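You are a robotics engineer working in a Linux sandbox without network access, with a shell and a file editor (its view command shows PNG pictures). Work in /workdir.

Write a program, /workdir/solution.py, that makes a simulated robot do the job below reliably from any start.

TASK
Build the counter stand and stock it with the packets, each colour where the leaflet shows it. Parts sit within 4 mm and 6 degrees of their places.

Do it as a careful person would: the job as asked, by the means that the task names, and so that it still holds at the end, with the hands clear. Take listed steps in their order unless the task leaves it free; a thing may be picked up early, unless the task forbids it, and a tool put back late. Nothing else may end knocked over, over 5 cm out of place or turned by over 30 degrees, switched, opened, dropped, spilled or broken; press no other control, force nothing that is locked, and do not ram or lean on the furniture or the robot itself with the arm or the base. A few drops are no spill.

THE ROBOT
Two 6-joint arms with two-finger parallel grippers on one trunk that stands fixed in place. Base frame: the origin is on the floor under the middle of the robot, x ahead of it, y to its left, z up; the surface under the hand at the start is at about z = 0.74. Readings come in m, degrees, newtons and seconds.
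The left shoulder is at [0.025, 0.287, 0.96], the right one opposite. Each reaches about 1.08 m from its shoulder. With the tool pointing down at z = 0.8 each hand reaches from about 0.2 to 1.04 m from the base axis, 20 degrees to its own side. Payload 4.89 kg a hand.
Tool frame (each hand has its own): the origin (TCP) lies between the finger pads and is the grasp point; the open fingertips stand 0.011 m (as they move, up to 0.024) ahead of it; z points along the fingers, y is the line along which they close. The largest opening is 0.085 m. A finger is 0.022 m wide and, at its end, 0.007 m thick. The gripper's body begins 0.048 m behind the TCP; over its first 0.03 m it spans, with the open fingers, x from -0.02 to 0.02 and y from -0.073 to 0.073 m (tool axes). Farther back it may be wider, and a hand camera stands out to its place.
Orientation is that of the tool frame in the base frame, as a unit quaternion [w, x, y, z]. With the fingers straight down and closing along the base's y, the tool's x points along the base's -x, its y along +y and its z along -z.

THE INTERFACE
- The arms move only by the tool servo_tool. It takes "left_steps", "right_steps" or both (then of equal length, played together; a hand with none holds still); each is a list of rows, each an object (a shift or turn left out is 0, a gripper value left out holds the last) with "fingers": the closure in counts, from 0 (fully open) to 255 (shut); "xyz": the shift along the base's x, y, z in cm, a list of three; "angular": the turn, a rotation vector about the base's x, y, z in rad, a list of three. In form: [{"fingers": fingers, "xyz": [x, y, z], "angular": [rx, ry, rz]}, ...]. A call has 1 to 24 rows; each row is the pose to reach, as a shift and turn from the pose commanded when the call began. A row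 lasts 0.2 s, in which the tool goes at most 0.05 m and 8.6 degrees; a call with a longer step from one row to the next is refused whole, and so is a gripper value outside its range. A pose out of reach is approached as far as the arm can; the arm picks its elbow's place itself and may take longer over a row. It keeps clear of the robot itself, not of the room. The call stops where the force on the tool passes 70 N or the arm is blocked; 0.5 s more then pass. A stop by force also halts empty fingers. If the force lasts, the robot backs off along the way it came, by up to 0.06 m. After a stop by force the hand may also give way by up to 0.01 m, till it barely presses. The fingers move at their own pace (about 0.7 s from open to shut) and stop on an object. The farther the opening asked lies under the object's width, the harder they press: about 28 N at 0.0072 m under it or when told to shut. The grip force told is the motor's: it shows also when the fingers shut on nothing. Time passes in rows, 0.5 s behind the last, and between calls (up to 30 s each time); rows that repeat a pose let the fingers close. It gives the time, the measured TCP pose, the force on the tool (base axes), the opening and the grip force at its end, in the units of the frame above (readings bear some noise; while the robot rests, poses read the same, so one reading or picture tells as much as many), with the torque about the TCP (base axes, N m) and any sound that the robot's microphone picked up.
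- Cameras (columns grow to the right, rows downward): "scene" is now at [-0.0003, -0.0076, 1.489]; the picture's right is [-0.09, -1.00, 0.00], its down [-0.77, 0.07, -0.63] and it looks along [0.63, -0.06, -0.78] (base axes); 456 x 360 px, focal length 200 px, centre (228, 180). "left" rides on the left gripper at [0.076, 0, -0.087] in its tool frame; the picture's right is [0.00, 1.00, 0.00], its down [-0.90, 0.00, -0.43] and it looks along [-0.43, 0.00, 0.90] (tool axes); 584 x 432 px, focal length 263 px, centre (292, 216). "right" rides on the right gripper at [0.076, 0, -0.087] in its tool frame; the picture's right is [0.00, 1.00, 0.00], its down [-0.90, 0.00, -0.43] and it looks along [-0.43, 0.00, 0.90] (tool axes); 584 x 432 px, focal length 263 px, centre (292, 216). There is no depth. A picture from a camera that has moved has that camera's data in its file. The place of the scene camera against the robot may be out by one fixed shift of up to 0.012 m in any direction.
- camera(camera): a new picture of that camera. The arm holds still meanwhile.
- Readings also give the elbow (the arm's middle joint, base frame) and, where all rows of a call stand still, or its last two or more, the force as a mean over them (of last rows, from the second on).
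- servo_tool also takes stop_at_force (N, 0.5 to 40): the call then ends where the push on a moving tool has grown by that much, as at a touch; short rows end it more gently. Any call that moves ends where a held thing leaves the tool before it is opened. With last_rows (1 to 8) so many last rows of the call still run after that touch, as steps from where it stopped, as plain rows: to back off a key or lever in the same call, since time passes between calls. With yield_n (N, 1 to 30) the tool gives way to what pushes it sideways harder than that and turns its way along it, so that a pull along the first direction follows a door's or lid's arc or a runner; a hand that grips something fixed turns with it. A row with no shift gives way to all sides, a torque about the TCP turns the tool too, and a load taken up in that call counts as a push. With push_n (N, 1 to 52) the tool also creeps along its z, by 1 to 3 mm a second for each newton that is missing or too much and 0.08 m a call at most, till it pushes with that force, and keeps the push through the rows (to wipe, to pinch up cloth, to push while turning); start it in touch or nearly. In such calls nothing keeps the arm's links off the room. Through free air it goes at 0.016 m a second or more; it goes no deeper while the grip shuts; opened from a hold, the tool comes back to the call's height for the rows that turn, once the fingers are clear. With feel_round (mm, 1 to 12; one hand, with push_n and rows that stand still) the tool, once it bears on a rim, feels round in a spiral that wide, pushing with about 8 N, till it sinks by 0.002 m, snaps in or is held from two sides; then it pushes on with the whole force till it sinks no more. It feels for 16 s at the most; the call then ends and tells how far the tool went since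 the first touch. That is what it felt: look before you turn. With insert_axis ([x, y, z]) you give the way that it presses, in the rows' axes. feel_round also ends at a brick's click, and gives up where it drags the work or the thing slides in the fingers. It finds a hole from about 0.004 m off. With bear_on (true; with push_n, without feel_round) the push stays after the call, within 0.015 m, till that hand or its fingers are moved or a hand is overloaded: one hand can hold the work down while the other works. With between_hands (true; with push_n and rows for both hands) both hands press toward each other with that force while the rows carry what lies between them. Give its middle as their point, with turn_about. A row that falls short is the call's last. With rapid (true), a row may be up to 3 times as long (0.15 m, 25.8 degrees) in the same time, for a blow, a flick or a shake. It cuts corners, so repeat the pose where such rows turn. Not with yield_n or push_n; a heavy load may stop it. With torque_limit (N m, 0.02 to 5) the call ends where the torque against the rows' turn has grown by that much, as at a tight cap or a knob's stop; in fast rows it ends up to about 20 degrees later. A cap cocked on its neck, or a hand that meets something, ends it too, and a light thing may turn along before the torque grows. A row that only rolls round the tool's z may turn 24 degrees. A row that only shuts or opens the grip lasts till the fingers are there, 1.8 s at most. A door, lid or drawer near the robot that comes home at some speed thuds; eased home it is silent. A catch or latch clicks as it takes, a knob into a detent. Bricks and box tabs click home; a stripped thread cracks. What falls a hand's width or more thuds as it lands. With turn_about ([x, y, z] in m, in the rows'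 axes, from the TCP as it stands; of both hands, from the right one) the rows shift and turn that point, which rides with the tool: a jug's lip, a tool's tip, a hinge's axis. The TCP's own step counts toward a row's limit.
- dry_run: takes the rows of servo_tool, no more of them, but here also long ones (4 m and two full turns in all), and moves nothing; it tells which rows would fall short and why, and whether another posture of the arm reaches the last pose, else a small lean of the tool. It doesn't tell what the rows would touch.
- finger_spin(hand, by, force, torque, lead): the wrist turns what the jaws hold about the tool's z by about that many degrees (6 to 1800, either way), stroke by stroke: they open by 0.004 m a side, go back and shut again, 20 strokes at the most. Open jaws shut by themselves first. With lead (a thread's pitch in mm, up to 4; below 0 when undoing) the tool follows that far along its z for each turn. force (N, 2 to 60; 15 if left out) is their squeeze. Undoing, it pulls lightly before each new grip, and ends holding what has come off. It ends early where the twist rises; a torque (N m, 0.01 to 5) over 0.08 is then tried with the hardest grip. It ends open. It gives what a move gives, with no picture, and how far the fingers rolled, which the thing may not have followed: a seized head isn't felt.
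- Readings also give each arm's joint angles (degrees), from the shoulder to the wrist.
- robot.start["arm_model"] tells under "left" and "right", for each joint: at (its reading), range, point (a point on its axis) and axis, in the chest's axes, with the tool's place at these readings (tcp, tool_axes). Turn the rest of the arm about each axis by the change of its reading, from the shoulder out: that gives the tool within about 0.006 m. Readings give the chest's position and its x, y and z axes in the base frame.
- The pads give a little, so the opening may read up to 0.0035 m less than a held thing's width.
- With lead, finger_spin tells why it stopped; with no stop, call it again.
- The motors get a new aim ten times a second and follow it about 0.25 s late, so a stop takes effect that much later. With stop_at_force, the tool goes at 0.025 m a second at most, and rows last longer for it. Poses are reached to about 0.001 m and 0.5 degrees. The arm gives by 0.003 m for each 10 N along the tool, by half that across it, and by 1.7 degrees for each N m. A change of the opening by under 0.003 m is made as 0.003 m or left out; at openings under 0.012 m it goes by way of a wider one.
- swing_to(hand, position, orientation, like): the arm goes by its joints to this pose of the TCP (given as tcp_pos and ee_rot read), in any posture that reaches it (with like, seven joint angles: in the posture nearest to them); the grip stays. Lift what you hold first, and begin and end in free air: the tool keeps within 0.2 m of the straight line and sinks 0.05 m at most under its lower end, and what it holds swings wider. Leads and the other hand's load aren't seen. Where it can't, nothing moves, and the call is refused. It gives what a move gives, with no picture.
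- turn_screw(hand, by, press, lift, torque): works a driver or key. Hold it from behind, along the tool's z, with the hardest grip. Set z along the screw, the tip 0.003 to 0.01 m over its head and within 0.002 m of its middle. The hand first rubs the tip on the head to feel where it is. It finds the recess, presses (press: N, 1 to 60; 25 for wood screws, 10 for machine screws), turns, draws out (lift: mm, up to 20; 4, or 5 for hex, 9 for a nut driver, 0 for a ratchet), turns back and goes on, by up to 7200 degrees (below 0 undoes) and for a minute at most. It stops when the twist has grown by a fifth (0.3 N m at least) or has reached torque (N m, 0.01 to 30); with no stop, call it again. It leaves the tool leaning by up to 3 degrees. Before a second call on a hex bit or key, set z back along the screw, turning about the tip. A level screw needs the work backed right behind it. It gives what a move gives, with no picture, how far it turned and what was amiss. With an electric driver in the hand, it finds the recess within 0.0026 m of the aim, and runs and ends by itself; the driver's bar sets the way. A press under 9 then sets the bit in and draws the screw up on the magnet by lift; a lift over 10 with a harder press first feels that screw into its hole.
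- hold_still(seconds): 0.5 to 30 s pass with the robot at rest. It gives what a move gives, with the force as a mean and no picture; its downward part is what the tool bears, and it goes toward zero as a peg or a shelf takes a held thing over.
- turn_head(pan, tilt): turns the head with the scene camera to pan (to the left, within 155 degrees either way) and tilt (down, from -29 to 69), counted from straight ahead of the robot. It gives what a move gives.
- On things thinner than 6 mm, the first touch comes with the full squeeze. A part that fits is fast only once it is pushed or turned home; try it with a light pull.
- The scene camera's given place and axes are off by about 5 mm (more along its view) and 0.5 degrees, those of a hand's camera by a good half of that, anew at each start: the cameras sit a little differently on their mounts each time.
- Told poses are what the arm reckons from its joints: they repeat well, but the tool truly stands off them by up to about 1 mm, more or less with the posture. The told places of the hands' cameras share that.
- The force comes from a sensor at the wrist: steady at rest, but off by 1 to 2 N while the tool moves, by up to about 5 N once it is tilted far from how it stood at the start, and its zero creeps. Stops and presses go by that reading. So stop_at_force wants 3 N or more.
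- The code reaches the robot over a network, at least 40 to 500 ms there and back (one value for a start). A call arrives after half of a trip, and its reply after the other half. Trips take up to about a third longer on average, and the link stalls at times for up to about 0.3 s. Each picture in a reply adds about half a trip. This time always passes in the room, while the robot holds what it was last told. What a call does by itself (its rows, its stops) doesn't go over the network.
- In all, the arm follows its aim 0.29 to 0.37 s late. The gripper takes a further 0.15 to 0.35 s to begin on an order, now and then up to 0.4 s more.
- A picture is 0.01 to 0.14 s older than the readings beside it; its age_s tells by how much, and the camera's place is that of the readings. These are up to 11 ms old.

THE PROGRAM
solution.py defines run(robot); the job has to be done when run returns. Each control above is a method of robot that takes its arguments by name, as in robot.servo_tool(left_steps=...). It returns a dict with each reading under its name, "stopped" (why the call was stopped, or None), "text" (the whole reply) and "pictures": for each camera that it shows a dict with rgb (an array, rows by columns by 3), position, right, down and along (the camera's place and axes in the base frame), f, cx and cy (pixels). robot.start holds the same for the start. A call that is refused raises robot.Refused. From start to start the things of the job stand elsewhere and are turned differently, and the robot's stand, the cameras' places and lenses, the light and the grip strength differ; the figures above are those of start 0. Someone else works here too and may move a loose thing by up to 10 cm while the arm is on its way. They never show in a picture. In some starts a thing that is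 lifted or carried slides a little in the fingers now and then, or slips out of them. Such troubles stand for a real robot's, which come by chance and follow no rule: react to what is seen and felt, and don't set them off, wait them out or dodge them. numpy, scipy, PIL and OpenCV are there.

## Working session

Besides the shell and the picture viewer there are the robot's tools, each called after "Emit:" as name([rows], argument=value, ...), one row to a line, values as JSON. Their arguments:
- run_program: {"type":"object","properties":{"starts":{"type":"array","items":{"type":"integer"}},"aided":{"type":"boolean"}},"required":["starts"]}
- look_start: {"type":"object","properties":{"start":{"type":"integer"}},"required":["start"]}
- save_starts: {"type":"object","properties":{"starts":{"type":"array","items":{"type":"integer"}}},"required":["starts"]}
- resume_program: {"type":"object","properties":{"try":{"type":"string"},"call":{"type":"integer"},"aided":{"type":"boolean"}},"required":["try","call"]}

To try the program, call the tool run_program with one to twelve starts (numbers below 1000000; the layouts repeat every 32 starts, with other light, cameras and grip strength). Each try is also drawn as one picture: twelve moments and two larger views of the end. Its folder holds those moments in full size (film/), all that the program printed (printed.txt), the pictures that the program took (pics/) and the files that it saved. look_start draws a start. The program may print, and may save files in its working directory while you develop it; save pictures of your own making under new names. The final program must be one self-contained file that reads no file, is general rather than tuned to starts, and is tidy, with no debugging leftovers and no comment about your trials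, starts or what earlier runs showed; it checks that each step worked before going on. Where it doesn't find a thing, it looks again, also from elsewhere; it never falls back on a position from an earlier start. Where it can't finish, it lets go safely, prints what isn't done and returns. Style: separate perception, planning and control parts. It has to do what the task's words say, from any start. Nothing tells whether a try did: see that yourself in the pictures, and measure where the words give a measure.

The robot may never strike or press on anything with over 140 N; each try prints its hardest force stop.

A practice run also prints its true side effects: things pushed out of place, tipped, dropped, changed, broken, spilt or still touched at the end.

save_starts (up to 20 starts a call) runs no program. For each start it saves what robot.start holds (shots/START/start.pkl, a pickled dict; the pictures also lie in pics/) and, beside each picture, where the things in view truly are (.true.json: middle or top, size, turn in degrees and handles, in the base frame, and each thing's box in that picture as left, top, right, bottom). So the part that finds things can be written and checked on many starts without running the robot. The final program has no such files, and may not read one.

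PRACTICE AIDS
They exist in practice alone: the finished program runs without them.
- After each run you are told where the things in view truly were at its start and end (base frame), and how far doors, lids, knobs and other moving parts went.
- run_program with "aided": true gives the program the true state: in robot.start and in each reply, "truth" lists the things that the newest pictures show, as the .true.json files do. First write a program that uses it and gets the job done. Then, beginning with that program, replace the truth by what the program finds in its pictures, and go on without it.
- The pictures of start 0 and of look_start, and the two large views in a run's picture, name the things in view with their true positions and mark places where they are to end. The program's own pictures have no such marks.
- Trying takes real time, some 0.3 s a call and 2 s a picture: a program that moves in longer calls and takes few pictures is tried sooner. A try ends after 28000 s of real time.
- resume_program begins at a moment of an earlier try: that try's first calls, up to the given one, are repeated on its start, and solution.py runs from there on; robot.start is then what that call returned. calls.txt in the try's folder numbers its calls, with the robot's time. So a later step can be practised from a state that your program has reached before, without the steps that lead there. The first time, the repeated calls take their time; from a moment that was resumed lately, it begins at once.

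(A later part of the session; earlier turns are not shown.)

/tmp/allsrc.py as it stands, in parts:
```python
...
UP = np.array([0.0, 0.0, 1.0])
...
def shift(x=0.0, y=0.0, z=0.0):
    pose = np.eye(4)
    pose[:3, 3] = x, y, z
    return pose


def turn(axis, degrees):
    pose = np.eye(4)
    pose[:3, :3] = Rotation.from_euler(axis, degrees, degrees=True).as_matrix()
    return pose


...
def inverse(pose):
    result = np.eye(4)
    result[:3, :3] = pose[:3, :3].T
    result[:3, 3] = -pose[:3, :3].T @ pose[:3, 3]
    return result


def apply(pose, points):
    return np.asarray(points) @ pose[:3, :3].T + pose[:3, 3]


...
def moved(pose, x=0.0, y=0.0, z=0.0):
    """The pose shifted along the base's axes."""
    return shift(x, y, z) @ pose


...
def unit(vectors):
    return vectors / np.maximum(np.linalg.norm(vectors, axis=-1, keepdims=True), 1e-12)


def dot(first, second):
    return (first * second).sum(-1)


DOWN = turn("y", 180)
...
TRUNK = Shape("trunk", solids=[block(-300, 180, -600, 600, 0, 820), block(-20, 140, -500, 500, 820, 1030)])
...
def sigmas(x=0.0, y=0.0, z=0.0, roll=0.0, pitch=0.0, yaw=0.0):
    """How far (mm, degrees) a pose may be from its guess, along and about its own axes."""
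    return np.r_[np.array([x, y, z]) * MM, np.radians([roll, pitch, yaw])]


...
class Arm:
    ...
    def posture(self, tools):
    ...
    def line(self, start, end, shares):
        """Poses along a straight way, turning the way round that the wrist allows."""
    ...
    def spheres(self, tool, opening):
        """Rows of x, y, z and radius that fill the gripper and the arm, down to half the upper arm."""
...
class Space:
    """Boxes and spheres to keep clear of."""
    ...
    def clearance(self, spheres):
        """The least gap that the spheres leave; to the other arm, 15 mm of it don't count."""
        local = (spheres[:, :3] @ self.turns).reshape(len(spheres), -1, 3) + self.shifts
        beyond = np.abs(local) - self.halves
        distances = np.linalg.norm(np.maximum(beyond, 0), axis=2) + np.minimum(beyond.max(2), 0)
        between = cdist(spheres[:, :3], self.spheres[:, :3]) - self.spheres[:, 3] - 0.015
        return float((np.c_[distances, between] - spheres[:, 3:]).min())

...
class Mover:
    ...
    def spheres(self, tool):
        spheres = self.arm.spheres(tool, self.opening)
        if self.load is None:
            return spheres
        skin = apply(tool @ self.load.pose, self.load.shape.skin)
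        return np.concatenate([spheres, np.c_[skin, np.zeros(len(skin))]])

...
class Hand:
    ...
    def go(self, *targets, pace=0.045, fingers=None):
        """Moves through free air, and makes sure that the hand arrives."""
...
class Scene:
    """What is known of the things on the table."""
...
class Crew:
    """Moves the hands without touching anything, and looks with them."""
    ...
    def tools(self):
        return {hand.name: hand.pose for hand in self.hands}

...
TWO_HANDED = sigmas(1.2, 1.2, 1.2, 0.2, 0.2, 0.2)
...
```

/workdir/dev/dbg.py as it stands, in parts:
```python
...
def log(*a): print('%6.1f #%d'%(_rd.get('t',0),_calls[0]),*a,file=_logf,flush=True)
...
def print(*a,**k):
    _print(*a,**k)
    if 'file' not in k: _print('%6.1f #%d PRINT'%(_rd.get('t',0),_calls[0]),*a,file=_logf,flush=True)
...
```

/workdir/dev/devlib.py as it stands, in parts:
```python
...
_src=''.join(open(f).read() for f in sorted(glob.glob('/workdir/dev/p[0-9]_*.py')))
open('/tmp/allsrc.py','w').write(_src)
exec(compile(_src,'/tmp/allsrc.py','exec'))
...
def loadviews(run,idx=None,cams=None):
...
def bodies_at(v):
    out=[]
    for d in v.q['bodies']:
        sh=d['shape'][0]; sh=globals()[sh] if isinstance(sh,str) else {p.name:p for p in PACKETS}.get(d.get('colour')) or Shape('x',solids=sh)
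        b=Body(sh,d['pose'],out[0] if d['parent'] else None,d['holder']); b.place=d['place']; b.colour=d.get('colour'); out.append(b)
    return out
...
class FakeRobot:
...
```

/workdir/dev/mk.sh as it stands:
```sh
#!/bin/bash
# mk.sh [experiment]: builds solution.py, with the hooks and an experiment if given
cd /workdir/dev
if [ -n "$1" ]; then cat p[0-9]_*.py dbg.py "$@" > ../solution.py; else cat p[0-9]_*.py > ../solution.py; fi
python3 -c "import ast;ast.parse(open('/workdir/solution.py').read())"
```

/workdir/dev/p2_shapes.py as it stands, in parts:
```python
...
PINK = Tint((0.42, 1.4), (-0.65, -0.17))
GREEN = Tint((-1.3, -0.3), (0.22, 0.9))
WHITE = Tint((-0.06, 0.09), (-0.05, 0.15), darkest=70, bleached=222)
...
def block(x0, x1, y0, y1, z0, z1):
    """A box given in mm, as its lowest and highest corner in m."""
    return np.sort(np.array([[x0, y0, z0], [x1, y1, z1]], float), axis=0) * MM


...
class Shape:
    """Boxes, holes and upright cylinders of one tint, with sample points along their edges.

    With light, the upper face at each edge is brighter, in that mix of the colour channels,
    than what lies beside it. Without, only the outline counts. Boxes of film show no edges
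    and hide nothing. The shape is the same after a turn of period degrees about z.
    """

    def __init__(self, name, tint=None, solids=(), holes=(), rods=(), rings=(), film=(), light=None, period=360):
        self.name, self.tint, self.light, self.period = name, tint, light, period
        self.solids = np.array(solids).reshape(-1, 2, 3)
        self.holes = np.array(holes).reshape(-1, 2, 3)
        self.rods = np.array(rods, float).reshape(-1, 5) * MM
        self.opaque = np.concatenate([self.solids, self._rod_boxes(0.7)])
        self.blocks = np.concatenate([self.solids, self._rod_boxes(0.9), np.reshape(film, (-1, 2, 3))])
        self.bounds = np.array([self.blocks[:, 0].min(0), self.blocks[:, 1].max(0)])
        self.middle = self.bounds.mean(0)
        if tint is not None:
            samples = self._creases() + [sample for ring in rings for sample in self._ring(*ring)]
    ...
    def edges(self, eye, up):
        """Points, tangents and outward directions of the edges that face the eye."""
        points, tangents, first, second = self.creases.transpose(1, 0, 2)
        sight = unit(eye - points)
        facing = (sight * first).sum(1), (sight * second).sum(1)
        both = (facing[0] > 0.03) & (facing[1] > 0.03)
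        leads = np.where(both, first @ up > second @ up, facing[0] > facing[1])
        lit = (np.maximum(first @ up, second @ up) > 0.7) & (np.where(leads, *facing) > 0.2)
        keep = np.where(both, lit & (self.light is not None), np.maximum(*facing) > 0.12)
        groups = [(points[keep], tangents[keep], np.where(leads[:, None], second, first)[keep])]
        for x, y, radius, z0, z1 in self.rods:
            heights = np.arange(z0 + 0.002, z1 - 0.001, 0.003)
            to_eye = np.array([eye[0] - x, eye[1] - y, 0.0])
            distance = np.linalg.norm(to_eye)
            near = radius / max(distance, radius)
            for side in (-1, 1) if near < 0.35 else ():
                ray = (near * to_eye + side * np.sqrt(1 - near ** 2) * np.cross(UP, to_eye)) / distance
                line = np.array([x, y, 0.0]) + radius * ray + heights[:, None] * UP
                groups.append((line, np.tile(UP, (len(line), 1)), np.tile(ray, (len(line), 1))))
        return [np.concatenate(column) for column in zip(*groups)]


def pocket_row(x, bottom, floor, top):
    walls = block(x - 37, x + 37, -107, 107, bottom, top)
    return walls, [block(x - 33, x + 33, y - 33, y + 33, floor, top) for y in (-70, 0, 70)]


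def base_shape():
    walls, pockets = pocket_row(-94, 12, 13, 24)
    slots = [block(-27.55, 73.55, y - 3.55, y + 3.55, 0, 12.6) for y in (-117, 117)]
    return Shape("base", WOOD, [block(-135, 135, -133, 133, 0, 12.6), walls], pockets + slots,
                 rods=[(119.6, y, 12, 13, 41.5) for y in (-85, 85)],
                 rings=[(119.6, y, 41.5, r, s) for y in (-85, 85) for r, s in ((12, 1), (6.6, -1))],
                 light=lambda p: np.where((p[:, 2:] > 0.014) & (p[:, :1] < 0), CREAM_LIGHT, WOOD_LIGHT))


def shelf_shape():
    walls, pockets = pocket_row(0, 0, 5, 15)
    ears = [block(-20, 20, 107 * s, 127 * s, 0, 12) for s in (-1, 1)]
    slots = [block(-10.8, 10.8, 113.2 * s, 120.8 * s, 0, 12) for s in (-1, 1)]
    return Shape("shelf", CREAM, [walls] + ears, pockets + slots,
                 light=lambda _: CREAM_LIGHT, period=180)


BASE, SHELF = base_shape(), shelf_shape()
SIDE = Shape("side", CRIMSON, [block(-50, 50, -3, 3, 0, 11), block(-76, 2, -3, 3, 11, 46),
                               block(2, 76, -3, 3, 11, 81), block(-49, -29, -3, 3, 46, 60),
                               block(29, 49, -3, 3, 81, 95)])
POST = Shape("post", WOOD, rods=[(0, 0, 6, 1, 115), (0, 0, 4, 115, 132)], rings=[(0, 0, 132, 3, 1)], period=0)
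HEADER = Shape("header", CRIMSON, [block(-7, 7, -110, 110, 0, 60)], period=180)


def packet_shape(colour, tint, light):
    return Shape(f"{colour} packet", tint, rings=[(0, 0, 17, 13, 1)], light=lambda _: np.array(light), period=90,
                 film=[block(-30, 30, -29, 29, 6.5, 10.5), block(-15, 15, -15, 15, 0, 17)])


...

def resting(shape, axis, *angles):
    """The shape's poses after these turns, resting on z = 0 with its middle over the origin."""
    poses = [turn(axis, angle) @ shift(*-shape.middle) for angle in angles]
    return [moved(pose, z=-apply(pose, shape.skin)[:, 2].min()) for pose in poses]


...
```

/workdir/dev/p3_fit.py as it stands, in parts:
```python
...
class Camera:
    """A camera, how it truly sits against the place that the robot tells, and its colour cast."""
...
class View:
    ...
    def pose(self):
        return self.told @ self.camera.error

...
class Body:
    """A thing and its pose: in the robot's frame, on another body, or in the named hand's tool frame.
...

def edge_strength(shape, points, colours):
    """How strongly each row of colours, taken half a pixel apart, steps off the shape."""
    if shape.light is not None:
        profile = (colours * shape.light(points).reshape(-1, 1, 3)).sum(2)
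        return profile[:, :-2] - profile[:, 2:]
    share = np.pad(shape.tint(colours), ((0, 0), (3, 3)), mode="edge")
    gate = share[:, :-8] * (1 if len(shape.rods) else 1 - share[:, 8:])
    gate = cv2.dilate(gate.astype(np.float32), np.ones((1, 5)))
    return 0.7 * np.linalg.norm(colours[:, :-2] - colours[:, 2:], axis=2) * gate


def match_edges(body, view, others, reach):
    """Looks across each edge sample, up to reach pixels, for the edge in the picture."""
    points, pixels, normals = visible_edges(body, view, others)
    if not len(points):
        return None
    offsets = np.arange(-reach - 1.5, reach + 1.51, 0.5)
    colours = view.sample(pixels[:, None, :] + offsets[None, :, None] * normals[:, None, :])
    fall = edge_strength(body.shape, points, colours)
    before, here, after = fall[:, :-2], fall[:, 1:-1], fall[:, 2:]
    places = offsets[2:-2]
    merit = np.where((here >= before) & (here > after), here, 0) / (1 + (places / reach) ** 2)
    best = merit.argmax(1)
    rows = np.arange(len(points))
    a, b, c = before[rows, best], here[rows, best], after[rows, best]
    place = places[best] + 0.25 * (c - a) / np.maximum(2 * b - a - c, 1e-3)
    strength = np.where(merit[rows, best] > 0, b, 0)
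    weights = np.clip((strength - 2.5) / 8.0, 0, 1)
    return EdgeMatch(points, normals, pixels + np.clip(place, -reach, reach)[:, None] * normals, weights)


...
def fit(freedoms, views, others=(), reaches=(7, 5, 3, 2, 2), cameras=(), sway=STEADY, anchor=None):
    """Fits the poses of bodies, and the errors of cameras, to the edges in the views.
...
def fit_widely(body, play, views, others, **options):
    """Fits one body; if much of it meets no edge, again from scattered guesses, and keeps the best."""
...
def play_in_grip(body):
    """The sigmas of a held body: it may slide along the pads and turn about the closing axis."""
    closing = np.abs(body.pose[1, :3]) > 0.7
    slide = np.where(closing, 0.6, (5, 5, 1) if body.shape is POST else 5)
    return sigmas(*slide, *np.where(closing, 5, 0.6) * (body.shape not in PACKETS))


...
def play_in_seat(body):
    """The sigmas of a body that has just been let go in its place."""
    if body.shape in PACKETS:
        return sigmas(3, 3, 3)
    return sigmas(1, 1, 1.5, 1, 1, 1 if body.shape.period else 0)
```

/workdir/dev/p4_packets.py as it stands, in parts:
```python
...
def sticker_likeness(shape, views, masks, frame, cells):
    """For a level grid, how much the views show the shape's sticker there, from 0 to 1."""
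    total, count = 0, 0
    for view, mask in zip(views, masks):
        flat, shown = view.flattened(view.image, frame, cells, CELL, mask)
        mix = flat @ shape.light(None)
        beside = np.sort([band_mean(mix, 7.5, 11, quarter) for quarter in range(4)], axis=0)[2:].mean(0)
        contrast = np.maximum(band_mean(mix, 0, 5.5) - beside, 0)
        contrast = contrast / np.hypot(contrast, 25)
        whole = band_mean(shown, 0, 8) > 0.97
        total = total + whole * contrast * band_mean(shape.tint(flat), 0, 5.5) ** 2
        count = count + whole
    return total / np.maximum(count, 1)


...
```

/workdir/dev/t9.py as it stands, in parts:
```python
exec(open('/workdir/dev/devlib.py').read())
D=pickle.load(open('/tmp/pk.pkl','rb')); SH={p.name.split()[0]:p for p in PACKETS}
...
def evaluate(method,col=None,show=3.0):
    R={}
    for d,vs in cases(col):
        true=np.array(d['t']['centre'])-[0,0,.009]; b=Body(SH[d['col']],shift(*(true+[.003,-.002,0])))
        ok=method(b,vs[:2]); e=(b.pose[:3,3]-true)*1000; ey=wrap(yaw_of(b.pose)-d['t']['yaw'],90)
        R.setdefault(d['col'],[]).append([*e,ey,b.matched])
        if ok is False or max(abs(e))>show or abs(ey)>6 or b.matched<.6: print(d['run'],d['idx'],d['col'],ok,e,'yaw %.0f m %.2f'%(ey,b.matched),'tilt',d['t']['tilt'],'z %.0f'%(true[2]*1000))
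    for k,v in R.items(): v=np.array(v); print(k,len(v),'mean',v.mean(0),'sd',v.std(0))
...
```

```bash
cd /workdir/dev; python3 - <<'E'
s=open('p2_shapes.py').read()
s=s.replace('''    """Boxes, holes and upright cylinders of one tint, with sample points along their edges.

    With light, the upper face at each edge is brighter, in that mix of the colour channels,
    than what lies beside it. Without, only the outline counts. Boxes of film show no edges
    and hide nothing. The shape is the same after a turn of period degrees about z.
    """

    def __init__(self, name, tint=None, solids=(), holes=(), rods=(), rings=(), film=(), light=None, period=360):
        self.name, self.tint, self.light, self.period = name, tint, light, period
''','''    """Boxes, holes and upright cylinders of one tint, with sample points along their edges.

    With light, the upper face at each edge is brighter, in that mix of the colour channels,
    than what lies beside it. Without, only the outline counts. Boxes of film show no edges
    and hide nothing. The shape is the same after a turn of period degrees about z.
    """

    def __init__(self, name, tint=None, solids=(), holes=(), rods=(), rings=(), film=(), light=None, period=360):
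        self.name, self.tint, self.light, self.period = name, tint, light, period
''')
s=s.replace('''        return [np.concatenate(column) for column in zip(*groups)]

''','''        return [np.concatenate(column) for column in zip(*groups)]

    def edge_strength(self, points, colours):
        """How strongly each row of colours, taken half a pixel apart, steps off the shape."""
        steps = colours[:, :-2] - colours[:, 2:]
        if self.light is not None:
            return dot(steps, self.light(points).reshape(-1, 1, 3))
        share = np.pad(self.tint(colours), ((0, 0), (3, 3)), mode="edge")
        gate = share[:, :-8] * (1 if len(self.rods) else 1 - share[:, 8:])
        return 0.7 * np.linalg.norm(steps, axis=2) * cv2.dilate(gate.astype(np.float32), np.ones((1, 5)))


class Packet(Shape):
    """A ring biscuit in clear film, with a round sticker that is brighter than the rest in that mix."""

    def __init__(self, colour, tint, mix):
        self.mix = np.array(mix)
        super().__init__(f"{colour} packet", tint, rings=[(0, 0, 17, 13, 1)], light=lambda _: self.mix, period=90,
                         film=[block(-30, 30, -29, 29, 6.5, 10.5), block(-15, 15, -15, 15, 0, 17)])


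class PalePacket(Packet):
    """Its sticker may look lighter or darker than the biscuit, or the same; so the biscuit's outline counts too."""

    def edges(self, eye, up):
        _, tangents, _, rays = self.creases.transpose(1, 0, 2)
        hubs = 0.011 * rays + 0.0085 * UP
        sight = unit(eye - hubs)
        outward = unit(rays * sight[:, 2:] - UP * dot(rays, sight)[:, None]) * np.sign(eye[2])
        outline = hubs + 0.0075 * outward, np.cross(sight, outward), outward
        return [np.concatenate(column) for column in zip(super().edges(eye, up), outline)]

    def edge_strength(self, points, colours):
        return 0.5 * np.linalg.norm(colours[:, :-2] - colours[:, 2:], axis=2)

''')
a=s.index('def packet_shape'); b=s.index('def resting(')
s=s[:a].rstrip()+'''
PACKETS = (Packet("green", GREEN, (-1, 1, 0)), PalePacket("white", WHITE, (0.3, 0.4, 0.3)),
           Packet("pink", PINK, (0.7, -0.7, 0)))


'''+s[b:]
open('p2_shapes.py','w').write(s)
s=open('p3_fit.py').read()
a=s.index('def edge_strength'); b=s.index('def match_edges')
s=s[:a]+s[b:]
s=s.replace("edge_strength(body.shape, points, colours)","body.shape.edge_strength(points, colours)")
open('p3_fit.py','w').write(s)
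s=open('p4_packets.py').read()
s=s.replace("flat @ shape.light(None)","flat @ shape.mix")
open('p4_packets.py','w').write(s)
E
cat > t10.py <<'E'
exec(open('/workdir/dev/t9.py').read().split("if __name__")[0])
import re
evaluate(present,'white')
# in-hand and seated
for run in sorted(glob.glob('/workdir/runs/018_*')):
    L=open(run+'/log.txt').read(); cams={'left':Camera('left'),'right':Camera('right')}; loadviews(run,[0,1],cams); o=run[-2:]+' hand'
    for m in re.finditer(r'wide \[([\d, ]+)\] [\d.]+s white packet (left|right)',L):
        idx=eval('['+m.group(1)+']'); V,_=loadviews(run,idx,cams); vs=list(V.values()); B=bodies_at(vs[0]); b=next(x for x in B if x.holder)
        b.pose=shift(0,0,.0235)@turn('y',180) if abs(b.pose[0,3])>.003 and b.pose[2,3]>.03 else b.pose; p=b.pose
        fit_widely(b,play_in_grip(b),vs,B,reaches=(9, 7, 5, 3, 2, 2), sway=TWO_HANDED, anchor=vs[0])
        o+=' %d:%.0f,%.0f,%.0f/%.2f'%(len(vs),*b.pose[:3,3]*1000,b.matched)
    print(o); o='   seat'
    for m in re.finditer(r'LEAVE white packet at the (\w+ \w+)\n(?:.*\n){2,3}.*view (\d+) .*\n.*view (\d+)',L):
        V,_=loadviews(run,[int(m.group(2)),int(m.group(3))],cams); vs=list(V.values()); B=bodies_at(vs[0]); b=next(x for x in B if x.place=='white packet at the '+m.group(1)); p=b.pose
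        fit_widely(b,play_in_seat(b),vs,B,sway=TWO_HANDED, anchor=vs[0])
        t=min((t for v in vs for t in v.truth if 'packet' in t['name']),key=lambda t:np.linalg.norm(t['centre']-b.centre))
        o+=' %s %.2f'%(((b.centre-t['centre'])*1000).round(),b.matched)
        for dy in (-.07,.07):
            e=Body(b.shape,moved(p,y=dy),B[0])
            if abs(e.pose[1,3])<.1 and not any(x.place and np.linalg.norm(x.pose[:3,3]-e.pose[:3,3])<.02 for x in B):
                fit({e:play_in_seat(b)},vs,B,sway=TWO_HANDED, anchor=vs[0]); o+=' (empty %d/%.2f)'%(e.seen,e.matched)
    print(o)
E
python3 t10.py
```

```text
018_start79 [199, 200] white None [ 0.34 -0.81  0.86] yaw -33 m 0.85 tilt 0 z 793
018_start79 [211, 212] white None [ 0.31 -0.84  1.35] yaw 31 m 0.81 tilt 0 z 793
white 32 mean [-0.24  0.01  1.43 -0.44  0.83] sd [0.6  0.44 0.67 8.08 0.03]
74 hand 1:4,-0,20/0.62 2:3,0,21/0.68 1:3,-0,20/0.67 2:3,-0,21/0.67 2:3,-0,21/0.66 1:4,0,21/0.74 2:3,-0,22/0.81
   seat [ 0. -1.  2.] 0.80 (empty 129/0.39) [-1.  0.  1.] 0.90 [-0. -0.  2.] 0.91
75 hand 1:2,-0,19/0.71 2:1,0,21/0.78 1:2,0,20/0.70 2:1,0,20/0.71 1:2,0,22/0.84 2:2,0,22/0.80
   seat [-0.  0.  2.] 0.86 (empty 122/0.38) [-0.  0.  1.] 0.88 [0. 0. 1.] 0.90
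76 hand 1:7,-0,17/0.64 2:7,-0,16/0.76 1:3,0,21/0.69 2:4,-0,20/0.68 1:4,-0,20/0.76 2:4,0,20/0.72
   seat [-1. -0.  1.] 0.92 [-1. -0. -0.] 0.89 [-1. -0.  1.] 0.87
77 hand 1:2,-0,21/0.70 2:1,-0,22/0.76 2:1,-0,22/0.73 1:3,-0,21/0.73 2:2,0,21/0.67 2:3,0,21/0.67 1:3,-0,20/0.61 2:3,0,20/0.73 2:3,-0,21/0.72 1:5,0,18/0.67 2:5,-0,17/0.60 1:2,0,22/0.74 2:2,-0,21/0.66
   seat [-1. -0.  1.] 0.81 (empty 126/0.29) [ 0. -0. -1.] 0.91 [-0. -0. -1.] 0.85
78 hand
   seat
79 hand 1:2,-0,21/0.71 2:1,-0,22/0.76 2:2,-0,22/0.75 2:2,-0,21/0.73 1:3,-0,20/0.73 2:2,-0,21/0.74 1:2,-0,21/0.80 2:3,-0,20/0.69 1:4,-0,21/0.70 2:1,-0,23/0.76 1:-2,0,18/0.75 2:-4,0,19/0.87 2:-4,0,19/0.85
   seat [-1. -0.  1.] 0.83 (empty 122/0.40) [-0. -1. -0.] 0.93 [0. 0. 0.] 0.90
80 hand 1:3,-0,19/0.62 2:2,-0,20/0.84 1:3,-0,18/0.74 2:3,-0,18/0.66 2:3,-0,18/0.69 1:3,-0,18/0.65 2:2,0,19/0.66
   seat [-0. -0.  3.] 0.90 (empty 125/0.41) [ 1. -0.  2.] 0.92 [ 0. -1.  2.] 0.90
81 hand 1:5,0,18/0.79 2:5,0,18/0.76 1:6,-0,16/0.64 2:5,0,17/0.69 1:13,-0,19/0.73 2:9,0,24/0.67
   seat [-2.  2.  5.] 0.62 (empty 138/0.30) [ 0. -0.  1.] 0.88 [0. 0. 0.] 0.92
```

```bash
cd /workdir/dev; cat > t.py <<'E'
exec(open('/workdir/dev/devlib.py').read())
import re
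C=[]
for run in sorted(glob.glob('/workdir/runs/018_*')):
    L=open(run+'/log.txt').read(); cams={'left':Camera('left'),'right':Camera('right')}; loadviews(run,[0,1],cams)
    for m in re.finditer(r'wide \[([\d, ]+)\] [\d.]+s (\w+) packet (left|right)',L):
        idx=eval('['+m.group(1)+']'); V,_=loadviews(run,idx,cams); vs=list(V.values()); B=bodies_at(vs[0]); b=next(x for x in B if x.holder)
        T=vs[0].tools[b.holder]; ts=[t for v in vs for t in v.truth if 'packet' in t['name']]
        t=min(ts,key=lambda t:np.linalg.norm(t['centre']-T[:3,3]),default=None)
        if t is None or np.linalg.norm(t['centre']-T[:3,3])>.03: continue
        C.append((m.group(2),vs,B,b,apply(inverse(T),np.array(t['centre'])-[0,0,.0085]),t['tilt']))
def test(col,zs):
    R={1:[],2:[]}
    for c,vs,B,b,true,tilt in C:
        if c!=col: continue
        b.pose=b.pose.copy(); b.pose[:3,3]=true+[.002,0,0]
        fit({b:sigmas(5,5,zs)},vs,B,reaches=(9, 7, 5, 3, 2, 2), sway=TWO_HANDED, anchor=vs[0])
        R[len(vs)].append([*(b.pose[:3,3]-true)*1000,b.matched,true[0]*1000,true[2]*1000,tilt])
    for k,v in R.items(): print(col,zs,k,len(v),np.mean(v,0),np.std(v,0))
test('pink',5); test('green',5); test('white',5); test('white',.3)
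src=open('/tmp/allsrc.py').read()
import textwrap
a=src.index('class PalePacket'); a=src.index('    def edges',a); e=src.index('    def edge_strength',a)
for rho in (0.0078,0.0081):
    exec(textwrap.dedent(src[a:e]).replace('0.0075',str(rho)).replace('super().edges(','Shape.edges(self,')); PalePacket.edges=edges; print(rho); test('white',5); test('white',.3)
E
python3 t.py
```

```text
pink 5 1 16 [ 0.51 -0.   -0.8   0.96  0.5  23.68  1.38] [0.73 0.45 1.16 0.09 5.2  1.04 2.12]
pink 5 2 18 [ 0.14 -0.22 -0.17  0.95 -0.1  23.34  2.56] [0.98 0.71 1.68 0.08 5.29 1.36 2.87]
green 5 1 14 [-0.14 -0.06 -0.47  0.98  1.09 23.66  0.79] [0.74 0.42 1.5  0.04 3.08 1.47 0.67]
green 5 2 15 [-0.24 -0.15 -0.56  0.94  1.14 23.53  1.07] [0.67 0.52 1.78 0.08 2.96 1.5  1.73]
white 5 1 25 [ 2.68  0.1  -3.64  0.7   0.93 23.14  0.72] [0.84 0.41 1.22 0.06 2.48 1.97 0.83]
white 5 2 33 [ 2.13 -0.04 -2.71  0.72  0.34 22.99  0.88] [0.89 0.44 1.32 0.07 2.49 1.77 1.01]
white 0.3 1 25 [-0.42  0.07 -0.16  0.65  0.93 23.14  0.72] [1.04 0.42 0.22 0.06 2.48 1.97 0.83]
white 0.3 2 33 [-0.04 -0.06 -0.17  0.67  0.34 22.99  0.88] [1.17 0.4  0.16 0.08 2.49 1.77 1.01]
0.0078
white 5 1 25 [ 1.54  0.08 -2.35  0.76  0.93 23.14  0.72] [0.67 0.38 1.07 0.05 2.48 1.97 0.83]
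white 5 2 33 [ 1.42 -0.09 -1.78  0.74  0.34 22.99  0.88] [0.66 0.41 1.24 0.06 2.49 1.77 1.01]
white 0.3 1 25 [-0.3   0.11 -0.16  0.68  0.93 23.14  0.72] [1.05 0.42 0.2  0.06 2.48 1.97 0.83]
white 0.3 2 33 [ 0.06 -0.06 -0.13  0.7   0.34 22.99  0.88] [1.16 0.4  0.16 0.09 2.49 1.77 1.01]
0.0081
white 5 1 25 [ 0.74  0.06 -1.43  0.76  0.93 23.14  0.72] [0.57 0.38 1.04 0.06 2.48 1.97 0.83]
white 5 2 33 [ 0.72 -0.12 -0.95  0.73  0.34 22.99  0.88] [0.45 0.4  1.21 0.07 2.49 1.77 1.01]
white 0.3 1 25 [-0.26  0.1  -0.1   0.72  0.93 23.14  0.72] [1.01 0.42 0.2  0.08 2.48 1.97 0.83]
white 0.3 2 33 [ 0.1  -0.07 -0.08  0.72  0.34 22.99  0.88] [1.02 0.4  0.17 0.08 2.49 1.77 1.01]
```

```bash
cd /workdir/dev; sed -i 's/hubs = 0.011 \* rays + 0.0085 \* UP/hubs = 0.0108 * rays + 0.0085 * UP/; s/hubs + 0.0075 \* outward/hubs + 0.0082 * outward/' p2_shapes.py
sed -i 's/(5, 5, 1) if body.shape is POST else 5)/(5, 5, 1) if body.shape in (POST, *PACKETS) else 5)/' p3_fit.py
cat > e7.py <<'E'

def run(robot):
    import pickle
    scene=Scene(); crew=Crew(robot,scene); L,R=crew.hands
    L.go(shift(0.44,0.56,1.04)@DOWN); R.go(shift(0.5,-0.42,1.0)@DOWN)
    def dry(hand,poses):
        rows=[]
        for p in poses:
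            rows.append({"xyz":(100*(p[:3,3]-hand.aim[:3,3])).tolist(),"angular":Rotation.from_matrix(p[:3,:3]@hand.aim[:3,:3].T).as_rotvec().tolist()})
        return robot.dry_run(**{hand.name+'_steps':rows})
    r=dry(R,[shift(.4,-.3,.9)@DOWN,shift(.4,-.3,.765)@DOWN]); print(r.keys(),r['text'])
    r=dry(R,[shift(.4,-.3,.9)@DOWN,shift(.2,-.3,.765)@DOWN]); print(r['text'],r.get('stopped'))
    rng=np.random.default_rng(0); out=[]
    for i in range(700):
        T=shift(rng.uniform(.22,.46),rng.uniform(-.72,.15),.765 if i%2 else rng.uniform(.78,1.12))@turn('z',rng.uniform(-180,180))@turn('y',rng.choice([0,0,12,-12,25,-25,40]))@DOWN
        p=R.arm.posture(T)
        if abs(p.roll)>165 or abs(p.bend)>60: continue
        poses=list(R.arm.line(R.aim,T,lambda d,a:np.arange(1,9)/8))
        try: t=dry(R,poses)['text']
        except Exception as e: t=repr(e)
        out.append((poses,t))
    pickle.dump(out,open('dry.pkl','wb')); print(len(out))
E
./mk.sh e7.py
```

```text
(no output)
```

Emit:
run_program(starts=[80], aided=true)

```text
start 80: the program ran to its end; ended at 139 s after 640 calls; force stops 0; side effects: none; picture: runs/019_start80/film.png
truly, at the start (base frame, m): stand base middle [0.605, -0.154, 0.761], turned -90.0 degrees; stepped side middle [0.568, 0.288, 0.791], turned -90.0 degrees; pocket shelf middle [0.627, 0.164, 0.751], turned 0.0 degrees; sign post middle [0.718, 0.287, 0.81], turned -90.0 degrees; stepped side middle [0.568, 0.248, 0.791], turned -90.0 degrees; pocket shelf middle [0.626, 0.061, 0.751], turned 0.0 degrees; sign post middle [0.718, 0.247, 0.81], turned -90.0 degrees; header sign middle [0.755, -0.465, 0.774], turned -90.0 degrees; shop packet middle [0.429, -0.459, 0.75], turned -72.0 degrees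; shop packet middle [0.679, -0.379, 0.753], turned -90.0 degrees; shop packet middle [0.597, -0.549, 0.753], turned -95.0 degrees; shop packet middle [0.515, -0.411, 0.753], turned 101.0 degrees; shop packet middle [0.597, -0.464, 0.753], turned -85.0 degrees; shop packet middle [0.679, -0.549, 0.753], turned -95.0 degrees; shop packet middle [0.597, -0.379, 0.753], turned -90.0 degrees; shop packet middle [0.689, -0.475, 0.753], turned 89.0 degrees
truly, at the end (base frame, m): stand base middle [0.605, -0.154, 0.761], turned -90.0 degrees; stepped side middle [0.568, 0.288, 0.791], turned -90.0 degrees; pocket shelf middle [0.627, 0.164, 0.751], turned 0.0 degrees; sign post middle [0.718, 0.287, 0.81], turned -90.0 degrees; stepped side middle [0.568, 0.248, 0.791], turned -90.0 degrees; pocket shelf middle [0.626, 0.061, 0.751], turned 0.0 degrees; sign post middle [0.718, 0.247, 0.81], turned -90.0 degrees; header sign middle [0.755, -0.465, 0.774], turned -90.0 degrees; shop packet middle [0.429, -0.459, 0.75], turned -72.0 degrees; shop packet middle [0.679, -0.379, 0.753], turned -90.0 degrees; shop packet middle [0.321, -0.54, 0.749], turned -136.0 degrees; shop packet middle [0.597, -0.549, 0.753], turned -95.0 degrees; shop packet middle [0.515, -0.411, 0.753], turned 101.0 degrees; shop packet middle [0.597, -0.464, 0.753], turned -85.0 degrees; shop packet middle [0.679, -0.549, 0.753], turned -95.0 degrees; shop packet middle [0.597, -0.379, 0.753], turned -90.0 degrees
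dict_keys(['stopped', 'text', 'every row is in reach', 'truth', 'pictures']) every row is in reach
right hand would fall short: row 2 (row 2: the arm would meet the robot's body; short by 0.1 m and 0.0 degrees; no clear posture reaches the last pose from here; it does with the tool turned by [-15.0, 0.0, 0.0] degrees about the base axes) None
636
```

```bash
cd /workdir/dev; cat > t.py <<'E'
exec(open('/workdir/dev/devlib.py').read())
import re
D=pickle.load(open('/workdir/runs/019_start80/dry.pkl','rb'))
crew=Crew(FakeRobot(80),Scene()); A=crew.hands[1].arm; print(A.upper,A.fore,A.wrist,A.hand,A.offset,A.shoulder)
S=Space([Body(TRUNK,shift())])
print(Counter(re.sub(r'[-\d.]+','#',re.search(r'\(row \d+: ([^;)]*)',t).group(1)) if 'row ' in t and 'every' not in t else t[:30] for p,t in D))
rows=[]
for poses,t in D:
    m=re.search(r'\(row (\d+): ([^;)]*)',t); k=int(m.group(1))-1 if m else 8
    for i,p in enumerate(poses[:k+1]):
        q=A.posture(p); rows.append((i==k,q.slack,S.clearance(A.spheres(p,.085)),q.bend,q.roll,*q.joints[3],*q.joints[1],m.group(2) if m and i==k else ''))
N=np.array([r[:-1] for r in rows],float); bad=N[:,0]>0
print('slack bins: ok / bad')
for a in np.arange(.44,.76,.02):
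    m=(N[:,1]>=a)&(N[:,1]<a+.02); print('%.2f'%a,(m&~bad).sum(),(m&bad).sum(),'| with clear>0.002:',(m&~bad&(N[:,2]>.002)).sum(),(m&bad&(N[:,2]>.002)).sum())
for r in rows:
    if r[0] and r[2]>0.002 and r[1]<.66: print(np.array(r[1:-1]),r[-1][:40])
E
python3 t.py | cut -c1-170 | head -90
```

```text
0.4250089071440777 0.3920726957176138 0.10000041 0.24200531 0.13374378 [ 0.06 -0.42  0.96]
Counter({'every row is in reach': 517, "the arm would meet the robot's body": 84, 'joint # at its end (# is at the shoulder': 34, 'the arm would meet the other arm': 1})
slack bins: ok / bad
0.44 515 2 | with clear>0.002: 510 0
0.46 495 1 | with clear>0.002: 486 1
0.48 436 4 | with clear>0.002: 433 2
0.50 299 2 | with clear>0.002: 296 2
0.52 239 2 | with clear>0.002: 235 0
0.54 188 5 | with clear>0.002: 184 3
0.56 183 4 | with clear>0.002: 174 4
0.58 140 5 | with clear>0.002: 124 3
0.60 100 4 | with clear>0.002: 93 4
0.62 74 4 | with clear>0.002: 60 3
0.64 65 2 | with clear>0.002: 26 1
0.66 14 28 | with clear>0.002: 1 1
0.68 0 29 | with clear>0.002: 0 0
0.70 0 6 | with clear>0.002: 0 0
0.72 0 1 | with clear>0.002: 0 0
0.74 0 0 | with clear>0.002: 0 0
[   0.26    0.12   -9.2  -130.39    0.3     0.09    1.29    0.34   -0.07    1.28] joint 6 at its end (1 is at the shoulder
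[   0.39    0.12    3.8  -161.8     0.38   -0.01    1.1     0.38   -0.18    1.11] joint 6 at its end (1 is at the shoulder
[  0.57   0.01  18.55 -77.99   0.24  -0.48   1.21   0.07  -0.45   1.21] the arm would meet the robot's body
[  0.62   0.02  14.19 135.18   0.3   -0.52   1.14   0.14  -0.53   1.11] joint 6 at its end (1 is at the shoulder
[   0.39    0.02  -10.74 -155.99    0.27    0.07    0.98    0.32   -0.08    0.95] joint 6 at its end (1 is at the shoulder
[ 0.58  0.01 33.67 51.68  0.24 -0.48  1.16  0.07 -0.45  1.19] the arm would meet the robot's body
[  0.63   0.01  -6.76 134.47   0.31  -0.58   1.03   0.14  -0.56   1.05] the arm would meet the robot's body
[ 0.6   0.03 11.24 25.24  0.25 -0.5   1.13  0.09 -0.48  1.17] the arm would meet the robot's body
[   0.34    0.1    -5.37 -141.5     0.22    0.04    1.29    0.27   -0.11    1.27] joint 6 at its end (1 is at the shoulder
[  0.36   0.1   -6.78 134.09   0.37  -0.58   1.34   0.21  -0.59   1.36] joint 6 at its end (1 is at the shoulder
[  0.57   0.06   6.7  134.58   0.38  -0.6    1.03   0.21  -0.61   1.01] joint 6 at its end (1 is at the shoulder
[   0.36    0.09   15.32 -144.02    0.4     0.03    0.98    0.41   -0.14    1.02] joint 6 at its end (1 is at the shoulder
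[   0.51    0.09    3.61 -162.73    0.38   -0.14    1.      0.34   -0.31    1.02] joint 6 at its end (1 is at the shoulder
[   0.47    0.08    0.   -146.15    0.32   -0.08    1.13    0.31   -0.25    1.13] joint 6 at its end (1 is at the shoulder
[  0.57   0.07  -8.43 124.5    0.34  -0.64   1.03   0.18  -0.62   1.05] joint 6 at its end (1 is at the shoulder
[  0.58   0.01   0.   -56.17   0.25  -0.46   1.2    0.08  -0.45   1.2 ] the arm would meet the robot's body
[  0.34   0.12  -7.19 143.6    0.41  -0.65   1.31   0.25  -0.65   1.33] joint 6 at its end (1 is at the shoulder
[  0.62   0.04  11.36 109.03   0.25  -0.68   1.     0.1   -0.61   0.99] joint 6 at its end (1 is at the shoulder
[  0.62   0.04  10.66 117.65   0.31  -0.63   1.     0.15  -0.6    0.99] joint 6 at its end (1 is at the shoulder
[   0.32    0.02    0.   -134.56    0.23    0.14    1.11    0.29   -0.01    1.11] joint 6 at its end (1 is at the shoulder
[  0.35   0.13 -15.1  144.66   0.53  -0.73   1.07   0.37  -0.75   1.1 ] joint 6 at its end (1 is at the shoulder
[   0.33    0.03    0.   -142.46    0.29    0.14    1.01    0.34   -0.02    1.01] joint 6 at its end (1 is at the shoulder
[  0.41   0.12  -5.06 155.38   0.47  -0.59   1.19   0.31  -0.63   1.21] joint 6 at its end (1 is at the shoulder
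[  0.59   0.04   7.39 130.74   0.34  -0.58   1.11   0.17  -0.57   1.09] joint 6 at its end (1 is at the shoulder
[   0.52    0.     24.37 -103.67    0.21   -0.52    1.25    0.06   -0.44    1.26] the arm would meet the robot's body
[  0.64   0.01  33.27 128.56   0.24  -0.59   1.13   0.09  -0.53   1.09] joint 6 at its end (1 is at the shoulder
[  0.55   0.08   8.06 138.2    0.39  -0.64   1.     0.22  -0.64   0.99] joint 6 at its end (1 is at the shoulder
[ 0.48  0.03 23.62 26.26  0.21 -0.55  1.24  0.07 -0.47  1.29] the arm would meet the robot's body
[  0.55   0.08  -0.   131.29   0.39  -0.62   1.01   0.22  -0.63   1.01] joint 6 at its end (1 is at the shoulder
[   0.3     0.07    0.   -154.48    0.4     0.11    1.01    0.42   -0.06    1.01] joint 6 at its end (1 is at the shoulder
[ 0.64  0.04 32.08 43.11  0.21 -0.57  1.09  0.06 -0.48  1.13] the arm would meet the robot's body
[  0.54   0.09   8.86 132.81   0.39  -0.64   1.     0.22  -0.64   0.99] joint 6 at its end (1 is at the shoulder
[ 0.5   0.03 12.57 15.42  0.31 -0.45  1.19  0.17 -0.5   1.25] the arm would meet the robot's body
[  0.35   0.12 -14.76 145.61   0.54  -0.71   1.01   0.38  -0.74   1.05] joint 6 at its end (1 is at the shoulder
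[   0.4     0.07    0.   -144.05    0.35    0.02    1.04    0.36   -0.15    1.04] joint 6 at its end (1 is at the shoulder
[  0.4    0.12 -12.37 139.65   0.44  -0.6    1.21   0.28  -0.63   1.25] joint 6 at its end (1 is at the shoulder
[   0.38    0.12    0.   -161.85    0.41   -0.12    1.23    0.37   -0.28    1.23] joint 6 at its end (1 is at the shoulder
[  0.62   0.02  -9.87 158.09   0.37  -0.45   0.98   0.22  -0.52   1.02] the arm would meet the robot's body
[  0.6    0.05  18.96 122.84   0.23  -0.61   1.17   0.08  -0.54   1.14] joint 6 at its end (1 is at the shoulder
```

```bash
cd /workdir/runs; show(){ awk -v a=$2 -v b=$3 '$1+0>=a && $1+0<=b' 018_start$1/log.txt | grep -v '!!\|FILL\|  view' | cut -c1-${4:-210} | sed "s/{'stop_at_force': \([0-9.]*\)}/sf\1/; s/stopped in row/STOP/; s/f None//"; }; show 81 70 165 200 | cut -c1-175 | awk 'NR<34 || NR>48' | head -70
```

```text
  70.4 #30   L 4 f 171  (674.2 395.0 882.5 yaw 0.3 lean 11.5) d [ 0.21 -0.62  0.05] F [-0.8 -0.3  0.7] w 28.1 g 0.0
  70.4 #31    fit [13] 0.0s
  70.4 #31        side  (659.9 398.5 743.3 yaw 0.3 lean 1.4) by [ 0.49 -0.31 -0.   -0.08  0.01 -0.04] seen 163 m 0.88
  72.0 #32   L 2   (674.2 395.0 882.7 yaw 0.3 lean 11.6) d [-0.29 -0.49  0.27] F [-0.8 -0.5  0.4] w 28.1 g 0.2
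  76.1 #33   L 16  sf5 (675.2 396.3 810.3 yaw 0.3 lean 11.6) d [ 0.72 -0.8   0.35] F [-0.7 -0.6 -0.2] M [0.09, -0.1, 0.01] w 27.6 g 0.1
  77.7 #34   L 1 f 255  (675.2 396.3 810.4 yaw 0.3 lean 11.5) d [ 0.72 -0.8   0.45] F [-0.4 -0.5  0.1] w 6.0 g 33.9
  79.8 #35   L 6   (674.5 396.5 850.1 yaw 0.5 lean 11.5) d [ 0.02 -0.6   0.15] F [-0.2 -0.3 -0.3] w 6.0 g 33.8
  79.8 #35 LINE_UP  
  79.8 #36    wide [14] 0.0s side left (26.9 -0.4 59.9 yaw -0.1 lean 11.2) by [ 0.16 -0.36  2.57 -0.46 -0.82  0.09] seen 78 m 0.81
  79.8 #36    fit [14] 0.0s
  79.8 #36        side left (26.0 -0.6 59.2 yaw -0.1 lean 10.3) by [ 0.7  -0.25  0.85 -0.22 -0.89 -0.04] seen 78 m 0.82
  79.8 #36        base  (714.7 -14.7 739.5 yaw -0.4 lean 0.2) by [-0.08  0.21 -0.17 -0.01  0.01  0.05] seen 30 m 0.37
  84.4 #37   L 16   (751.8 -132.6 834.5 yaw -0.7 lean 10.6) d [-0.03 -0.35 -0.35] F [ 0.2 -0.2 -0.6] w 6.0 g 33.6
  85.8 #38   L 3   (752.0 -132.2 823.9 yaw -0.7 lean 10.6) d [0.17 0.05 0.05] F [-0.2 -0.3  0.2] w 6.0 g 33.8
  90.3 #39   R 17 f 0  (732.3 -239.9 917.0 yaw 90.2 lean 37.8) d [-0.4  -0.37  0.26] F [ 0.4 -2.   0. ] w 85.2 g 0.0
  90.3 #41    wide [15, 16] 0.0s side left (27.1 -0.2 63.6 yaw 0.1 lean 10.9) by [-0.29  0.46 -4.53  0.77  0.65 -0.1 ] seen 261 m 0.89
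  90.3 #41    fit [15, 16] 0.1s
  90.3 #41        side left (27.1 0.2 64.0 yaw -0.0 lean 10.8) by [ 0.05  0.38 -0.37  0.34 -0.12  0.09] seen 264 m 0.86
  90.3 #41        base  (715.1 -15.2 739.8 yaw -0.5 lean 0.2) by [ 0.39 -0.53  0.28  0.01  0.05 -0.08] seen 849 m 0.79
  92.6 #42   L 3   (752.0 -132.3 829.0 yaw -0.6 lean 10.6) d [ 0.29  0.09 -0.11] F [-0.1 -0.1 -0.8] w 6.0 g 34.3
  92.6 #44    wide [17, 18] 0.0s side left (27.6 0.7 65.1 yaw 0.3 lean 11.3) by [-0.27  0.46 -1.18  0.64  0.42 -0.2 ] seen 266 m 0.83
  92.6 #44    fit [17, 18] 0.1s
  92.6 #44        side left (27.4 1.1 63.9 yaw 0.2 lean 11.3) by [-0.02  0.43  1.23  0.36 -0.04  0.1 ] seen 267 m 0.85
  92.6 #44        base  (715.3 -15.5 739.6 yaw -0.4 lean 0.2) by [ 0.2  -0.23 -0.18  0.06  0.03  0.03] seen 788 m 0.82
  94.8 #45   L 2   (751.8 -132.2 829.0 yaw 0.0 lean 11.2) d [-0.03  0.13  0.17] F [ 0.  -0.5  0. ] w 6.0 g 33.4
  94.8 #47    wide [19, 20] 0.0s side left (27.9 1.3 65.4 yaw 0.3 lean 11.6) by [-0.18  0.2  -1.64  0.35  0.29 -0.1 ] seen 269 m 0.88
  94.8 #47    fit [19, 20] 0.1s
  94.8 #47        side left (28.1 1.6 64.2 yaw 0.3 lean 11.6) by [-0.42  0.3   1.12  0.29 -0.08  0.03] seen 267 m 0.88
  94.8 #47        base  (715.2 -15.6 739.6 yaw -0.4 lean 0.2) by [-0.13 -0.08 -0.02  0.03  0.02  0.  ] seen 784 m 0.84
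  96.9 #48   L 2   (752.5 -132.1 829.0 yaw 0.0 lean 11.7) d [ 0.42  0.06 -0.29] F [-0.7 -0.3 -1. ] w 6.0 g 33.7
  96.9 #48 SET_IN  
  99.6 #49   L 14  sf4 (752.4 -132.1 820.0 yaw 0.0 lean 11.7) d [ 0.32  0.06 12.71] F [0.2 0.4 1.4] M [-0.08, 0.06, 0.0] w 6.0 g 33.5 STOP 10 (left hand): the force on
 100.8 #50   L 2   (752.4 -132.3 823.0 yaw -0.5 lean 11.4) d [-0.68 -0.14  0.  ] F [ 0.4 -0.9  0. ] w 6.0 g 34.1
 128.4 #65 PRINT right side: it missed its seat
 128.4 #65 RECOVER
 128.4 #65 PARK right
 132.7 #66   R 17   (439.6 -385.4 1040.5 yaw -0.1 lean 0.2) d [-0.4 -0.4  0.5] F [ 0.1 -0.2  0.3] w 85.2 g 0.1
 132.7 #66 WITHDRAW left
 134.3 #67   L 4   (753.2 -133.9 840.1 yaw -0.5 lean 12.0) d [-0.1  0.1 -0.2] F [-0.5 -0.6 -0.7] w 6.0 g 34.2
 134.3 #67 LINE_UP  
 134.3 #68    wide [21] 0.6s side left (29.9 3.2 67.5 yaw -1.2 lean 25.2) by [-1.12  1.52 -3.58  0.1  13.76  1.28] seen 122 m 0.69
 134.3 #68    fit [21] 0.0s
 134.3 #68        side left (33.0 3.0 69.0 yaw -1.0 lean 24.2) by [-2.16 -0.23 -2.72 -0.14 -1.02 -0.18] seen 104 m 0.73
 134.3 #68        base  (715.3 -15.5 739.6 yaw -0.4 lean 0.2) by [ 0.11  0.07  0.07 -0.04 -0.   -0.01] seen 164 m 0.62
 136.8 #69   L 3   (739.0 -132.8 847.9 yaw -1.3 lean 24.1) d [-0.16  0.66 -0.54] F [-0.5 -0.5  0. ] w 6.0 g 34.1
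 138.3 #70   L 3   (739.1 -132.7 837.2 yaw -1.3 lean 24.1) d [-0.06  0.76 -0.24] F [-0.2 -1.  -0.3] w 6.0 g 33.1
 142.5 #71   R 16 f 0  (741.9 -262.3 969.3 yaw 90.1 lean 27.7) d [-0.86  0.2  -0.2 ] F [-0.1 -0.9  0.7] w 85.2 g 0.1
 142.5 #73    wide [22, 23] 0.0s side left (28.8 2.7 67.0 yaw -0.5 lean 12.4) by [  2.96  -0.27   3.58   0.16 -12.    -0.29] seen 260 m 0.87
 142.5 #73    fit [22, 23] 0.1s
 142.5 #73        side left (28.2 2.7 65.3 yaw -0.3 lean 12.1) by [ 0.2   0.01  1.76  0.1  -0.28 -0.15] seen 255 m 0.87
 142.5 #73        base  (715.5 -15.4 739.5 yaw -0.4 lean 0.2) by [ 0.19  0.09 -0.16 -0.03 -0.05  0.08] seen 822 m 0.82
 145.3 #74   L 5   (752.1 -132.5 830.1 yaw -0.5 lean 11.8) d [ 0.28  0.21 -0.54] F [-0.6 -0.8 -0.4] w 6.0 g 33.6
 145.3 #76    wide [24, 25] 0.0s side left (27.4 2.0 63.8 yaw -0.1 lean 10.9) by [ 0.46 -0.57  1.63 -0.46 -1.14 -0.22] seen 271 m 0.83
 145.3 #76    fit [24, 25] 0.1s
 145.3 #76        side left (27.7 1.7 64.8 yaw -0.1 lean 10.9) by [-0.05 -0.38 -0.99 -0.34  0.06 -0.07] seen 272 m 0.84
 145.3 #76        base  (715.1 -15.4 739.6 yaw -0.4 lean 0.1) by [-0.4  -0.03  0.11 -0.01  0.05 -0.08] seen 841 m 0.84
 147.4 #77   L 2   (752.3 -132.7 829.8 yaw -0.6 lean 10.7) d [ 0.12  0.02 -0.03] F [-0.6 -0.5 -0.6] w 6.0 g 33.7
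 147.4 #77 SET_IN  
 150.2 #78   L 14  sf4 (752.4 -132.7 820.7 yaw -0.6 lean 10.9) d [ 0.22  0.02 12.87] F [ 0.1 -0.7  0.6] M [0.09, -0.02, 0.02] w 6.0 g 33.6 STOP 10 (left hand): the for
 151.5 #79   L 2   (752.5 -132.8 823.5 yaw -0.6 lean 10.7) d [-0.68 -0.08 -0.2 ] F [-0.2  0.1 -0.8] w 6.0 g 33.7
 153.5 #80   L 11  sf4 (752.8 -132.9 820.8 yaw -0.6 lean 10.7) d [-0.38 -0.18 12.97] F [-0.2 -0.6  1.1] M [0.05, -0.05, 0.0] w 6.0 g 33.6 STOP 6 (left hand): the force
 154.8 #81   L 2   (752.6 -131.2 823.0 yaw -0.6 lean 10.8) d [ 0.42  0.52 -0.8 ] F [ 0.3 -0.4 -0.9] w 6.0 g 33.7
 158.1 #82   L 11  sf4 (752.6 -131.0 810.2 yaw -0.6 lean 10.9) d [0.42 0.72 2.37] F [-0.1  0.3  0.8] M [0.0, -0.06, 0.02] w 6.0 g 33.6 STOP 11 (left hand): the force o
 160.3 #83   L 7  sf18 (751.9 -132.1 809.3 yaw -0.3 lean 11.3) d [-0.28 -0.38  8.1 ] F [-3.5  2.9 13.7] M [0.2, -0.23, 0.03] w 6.0 g 33.9
 161.6 #84   L 2   (751.8 -132.0 809.4 yaw 0.0 lean 11.4) d [-0.1  0.1  0.1] F [-0.4  1.   0.8] w 6.0 g 34.3
 161.6 #84 LEAVE right side
 163.3 #85   L 1 f 171  (751.8 -132.0 809.5 yaw 0.0 lean 11.4) d [-0.1  0.1  0.2] F [-0.5  0.1 -0.3] w 28.1 g 0.0
```

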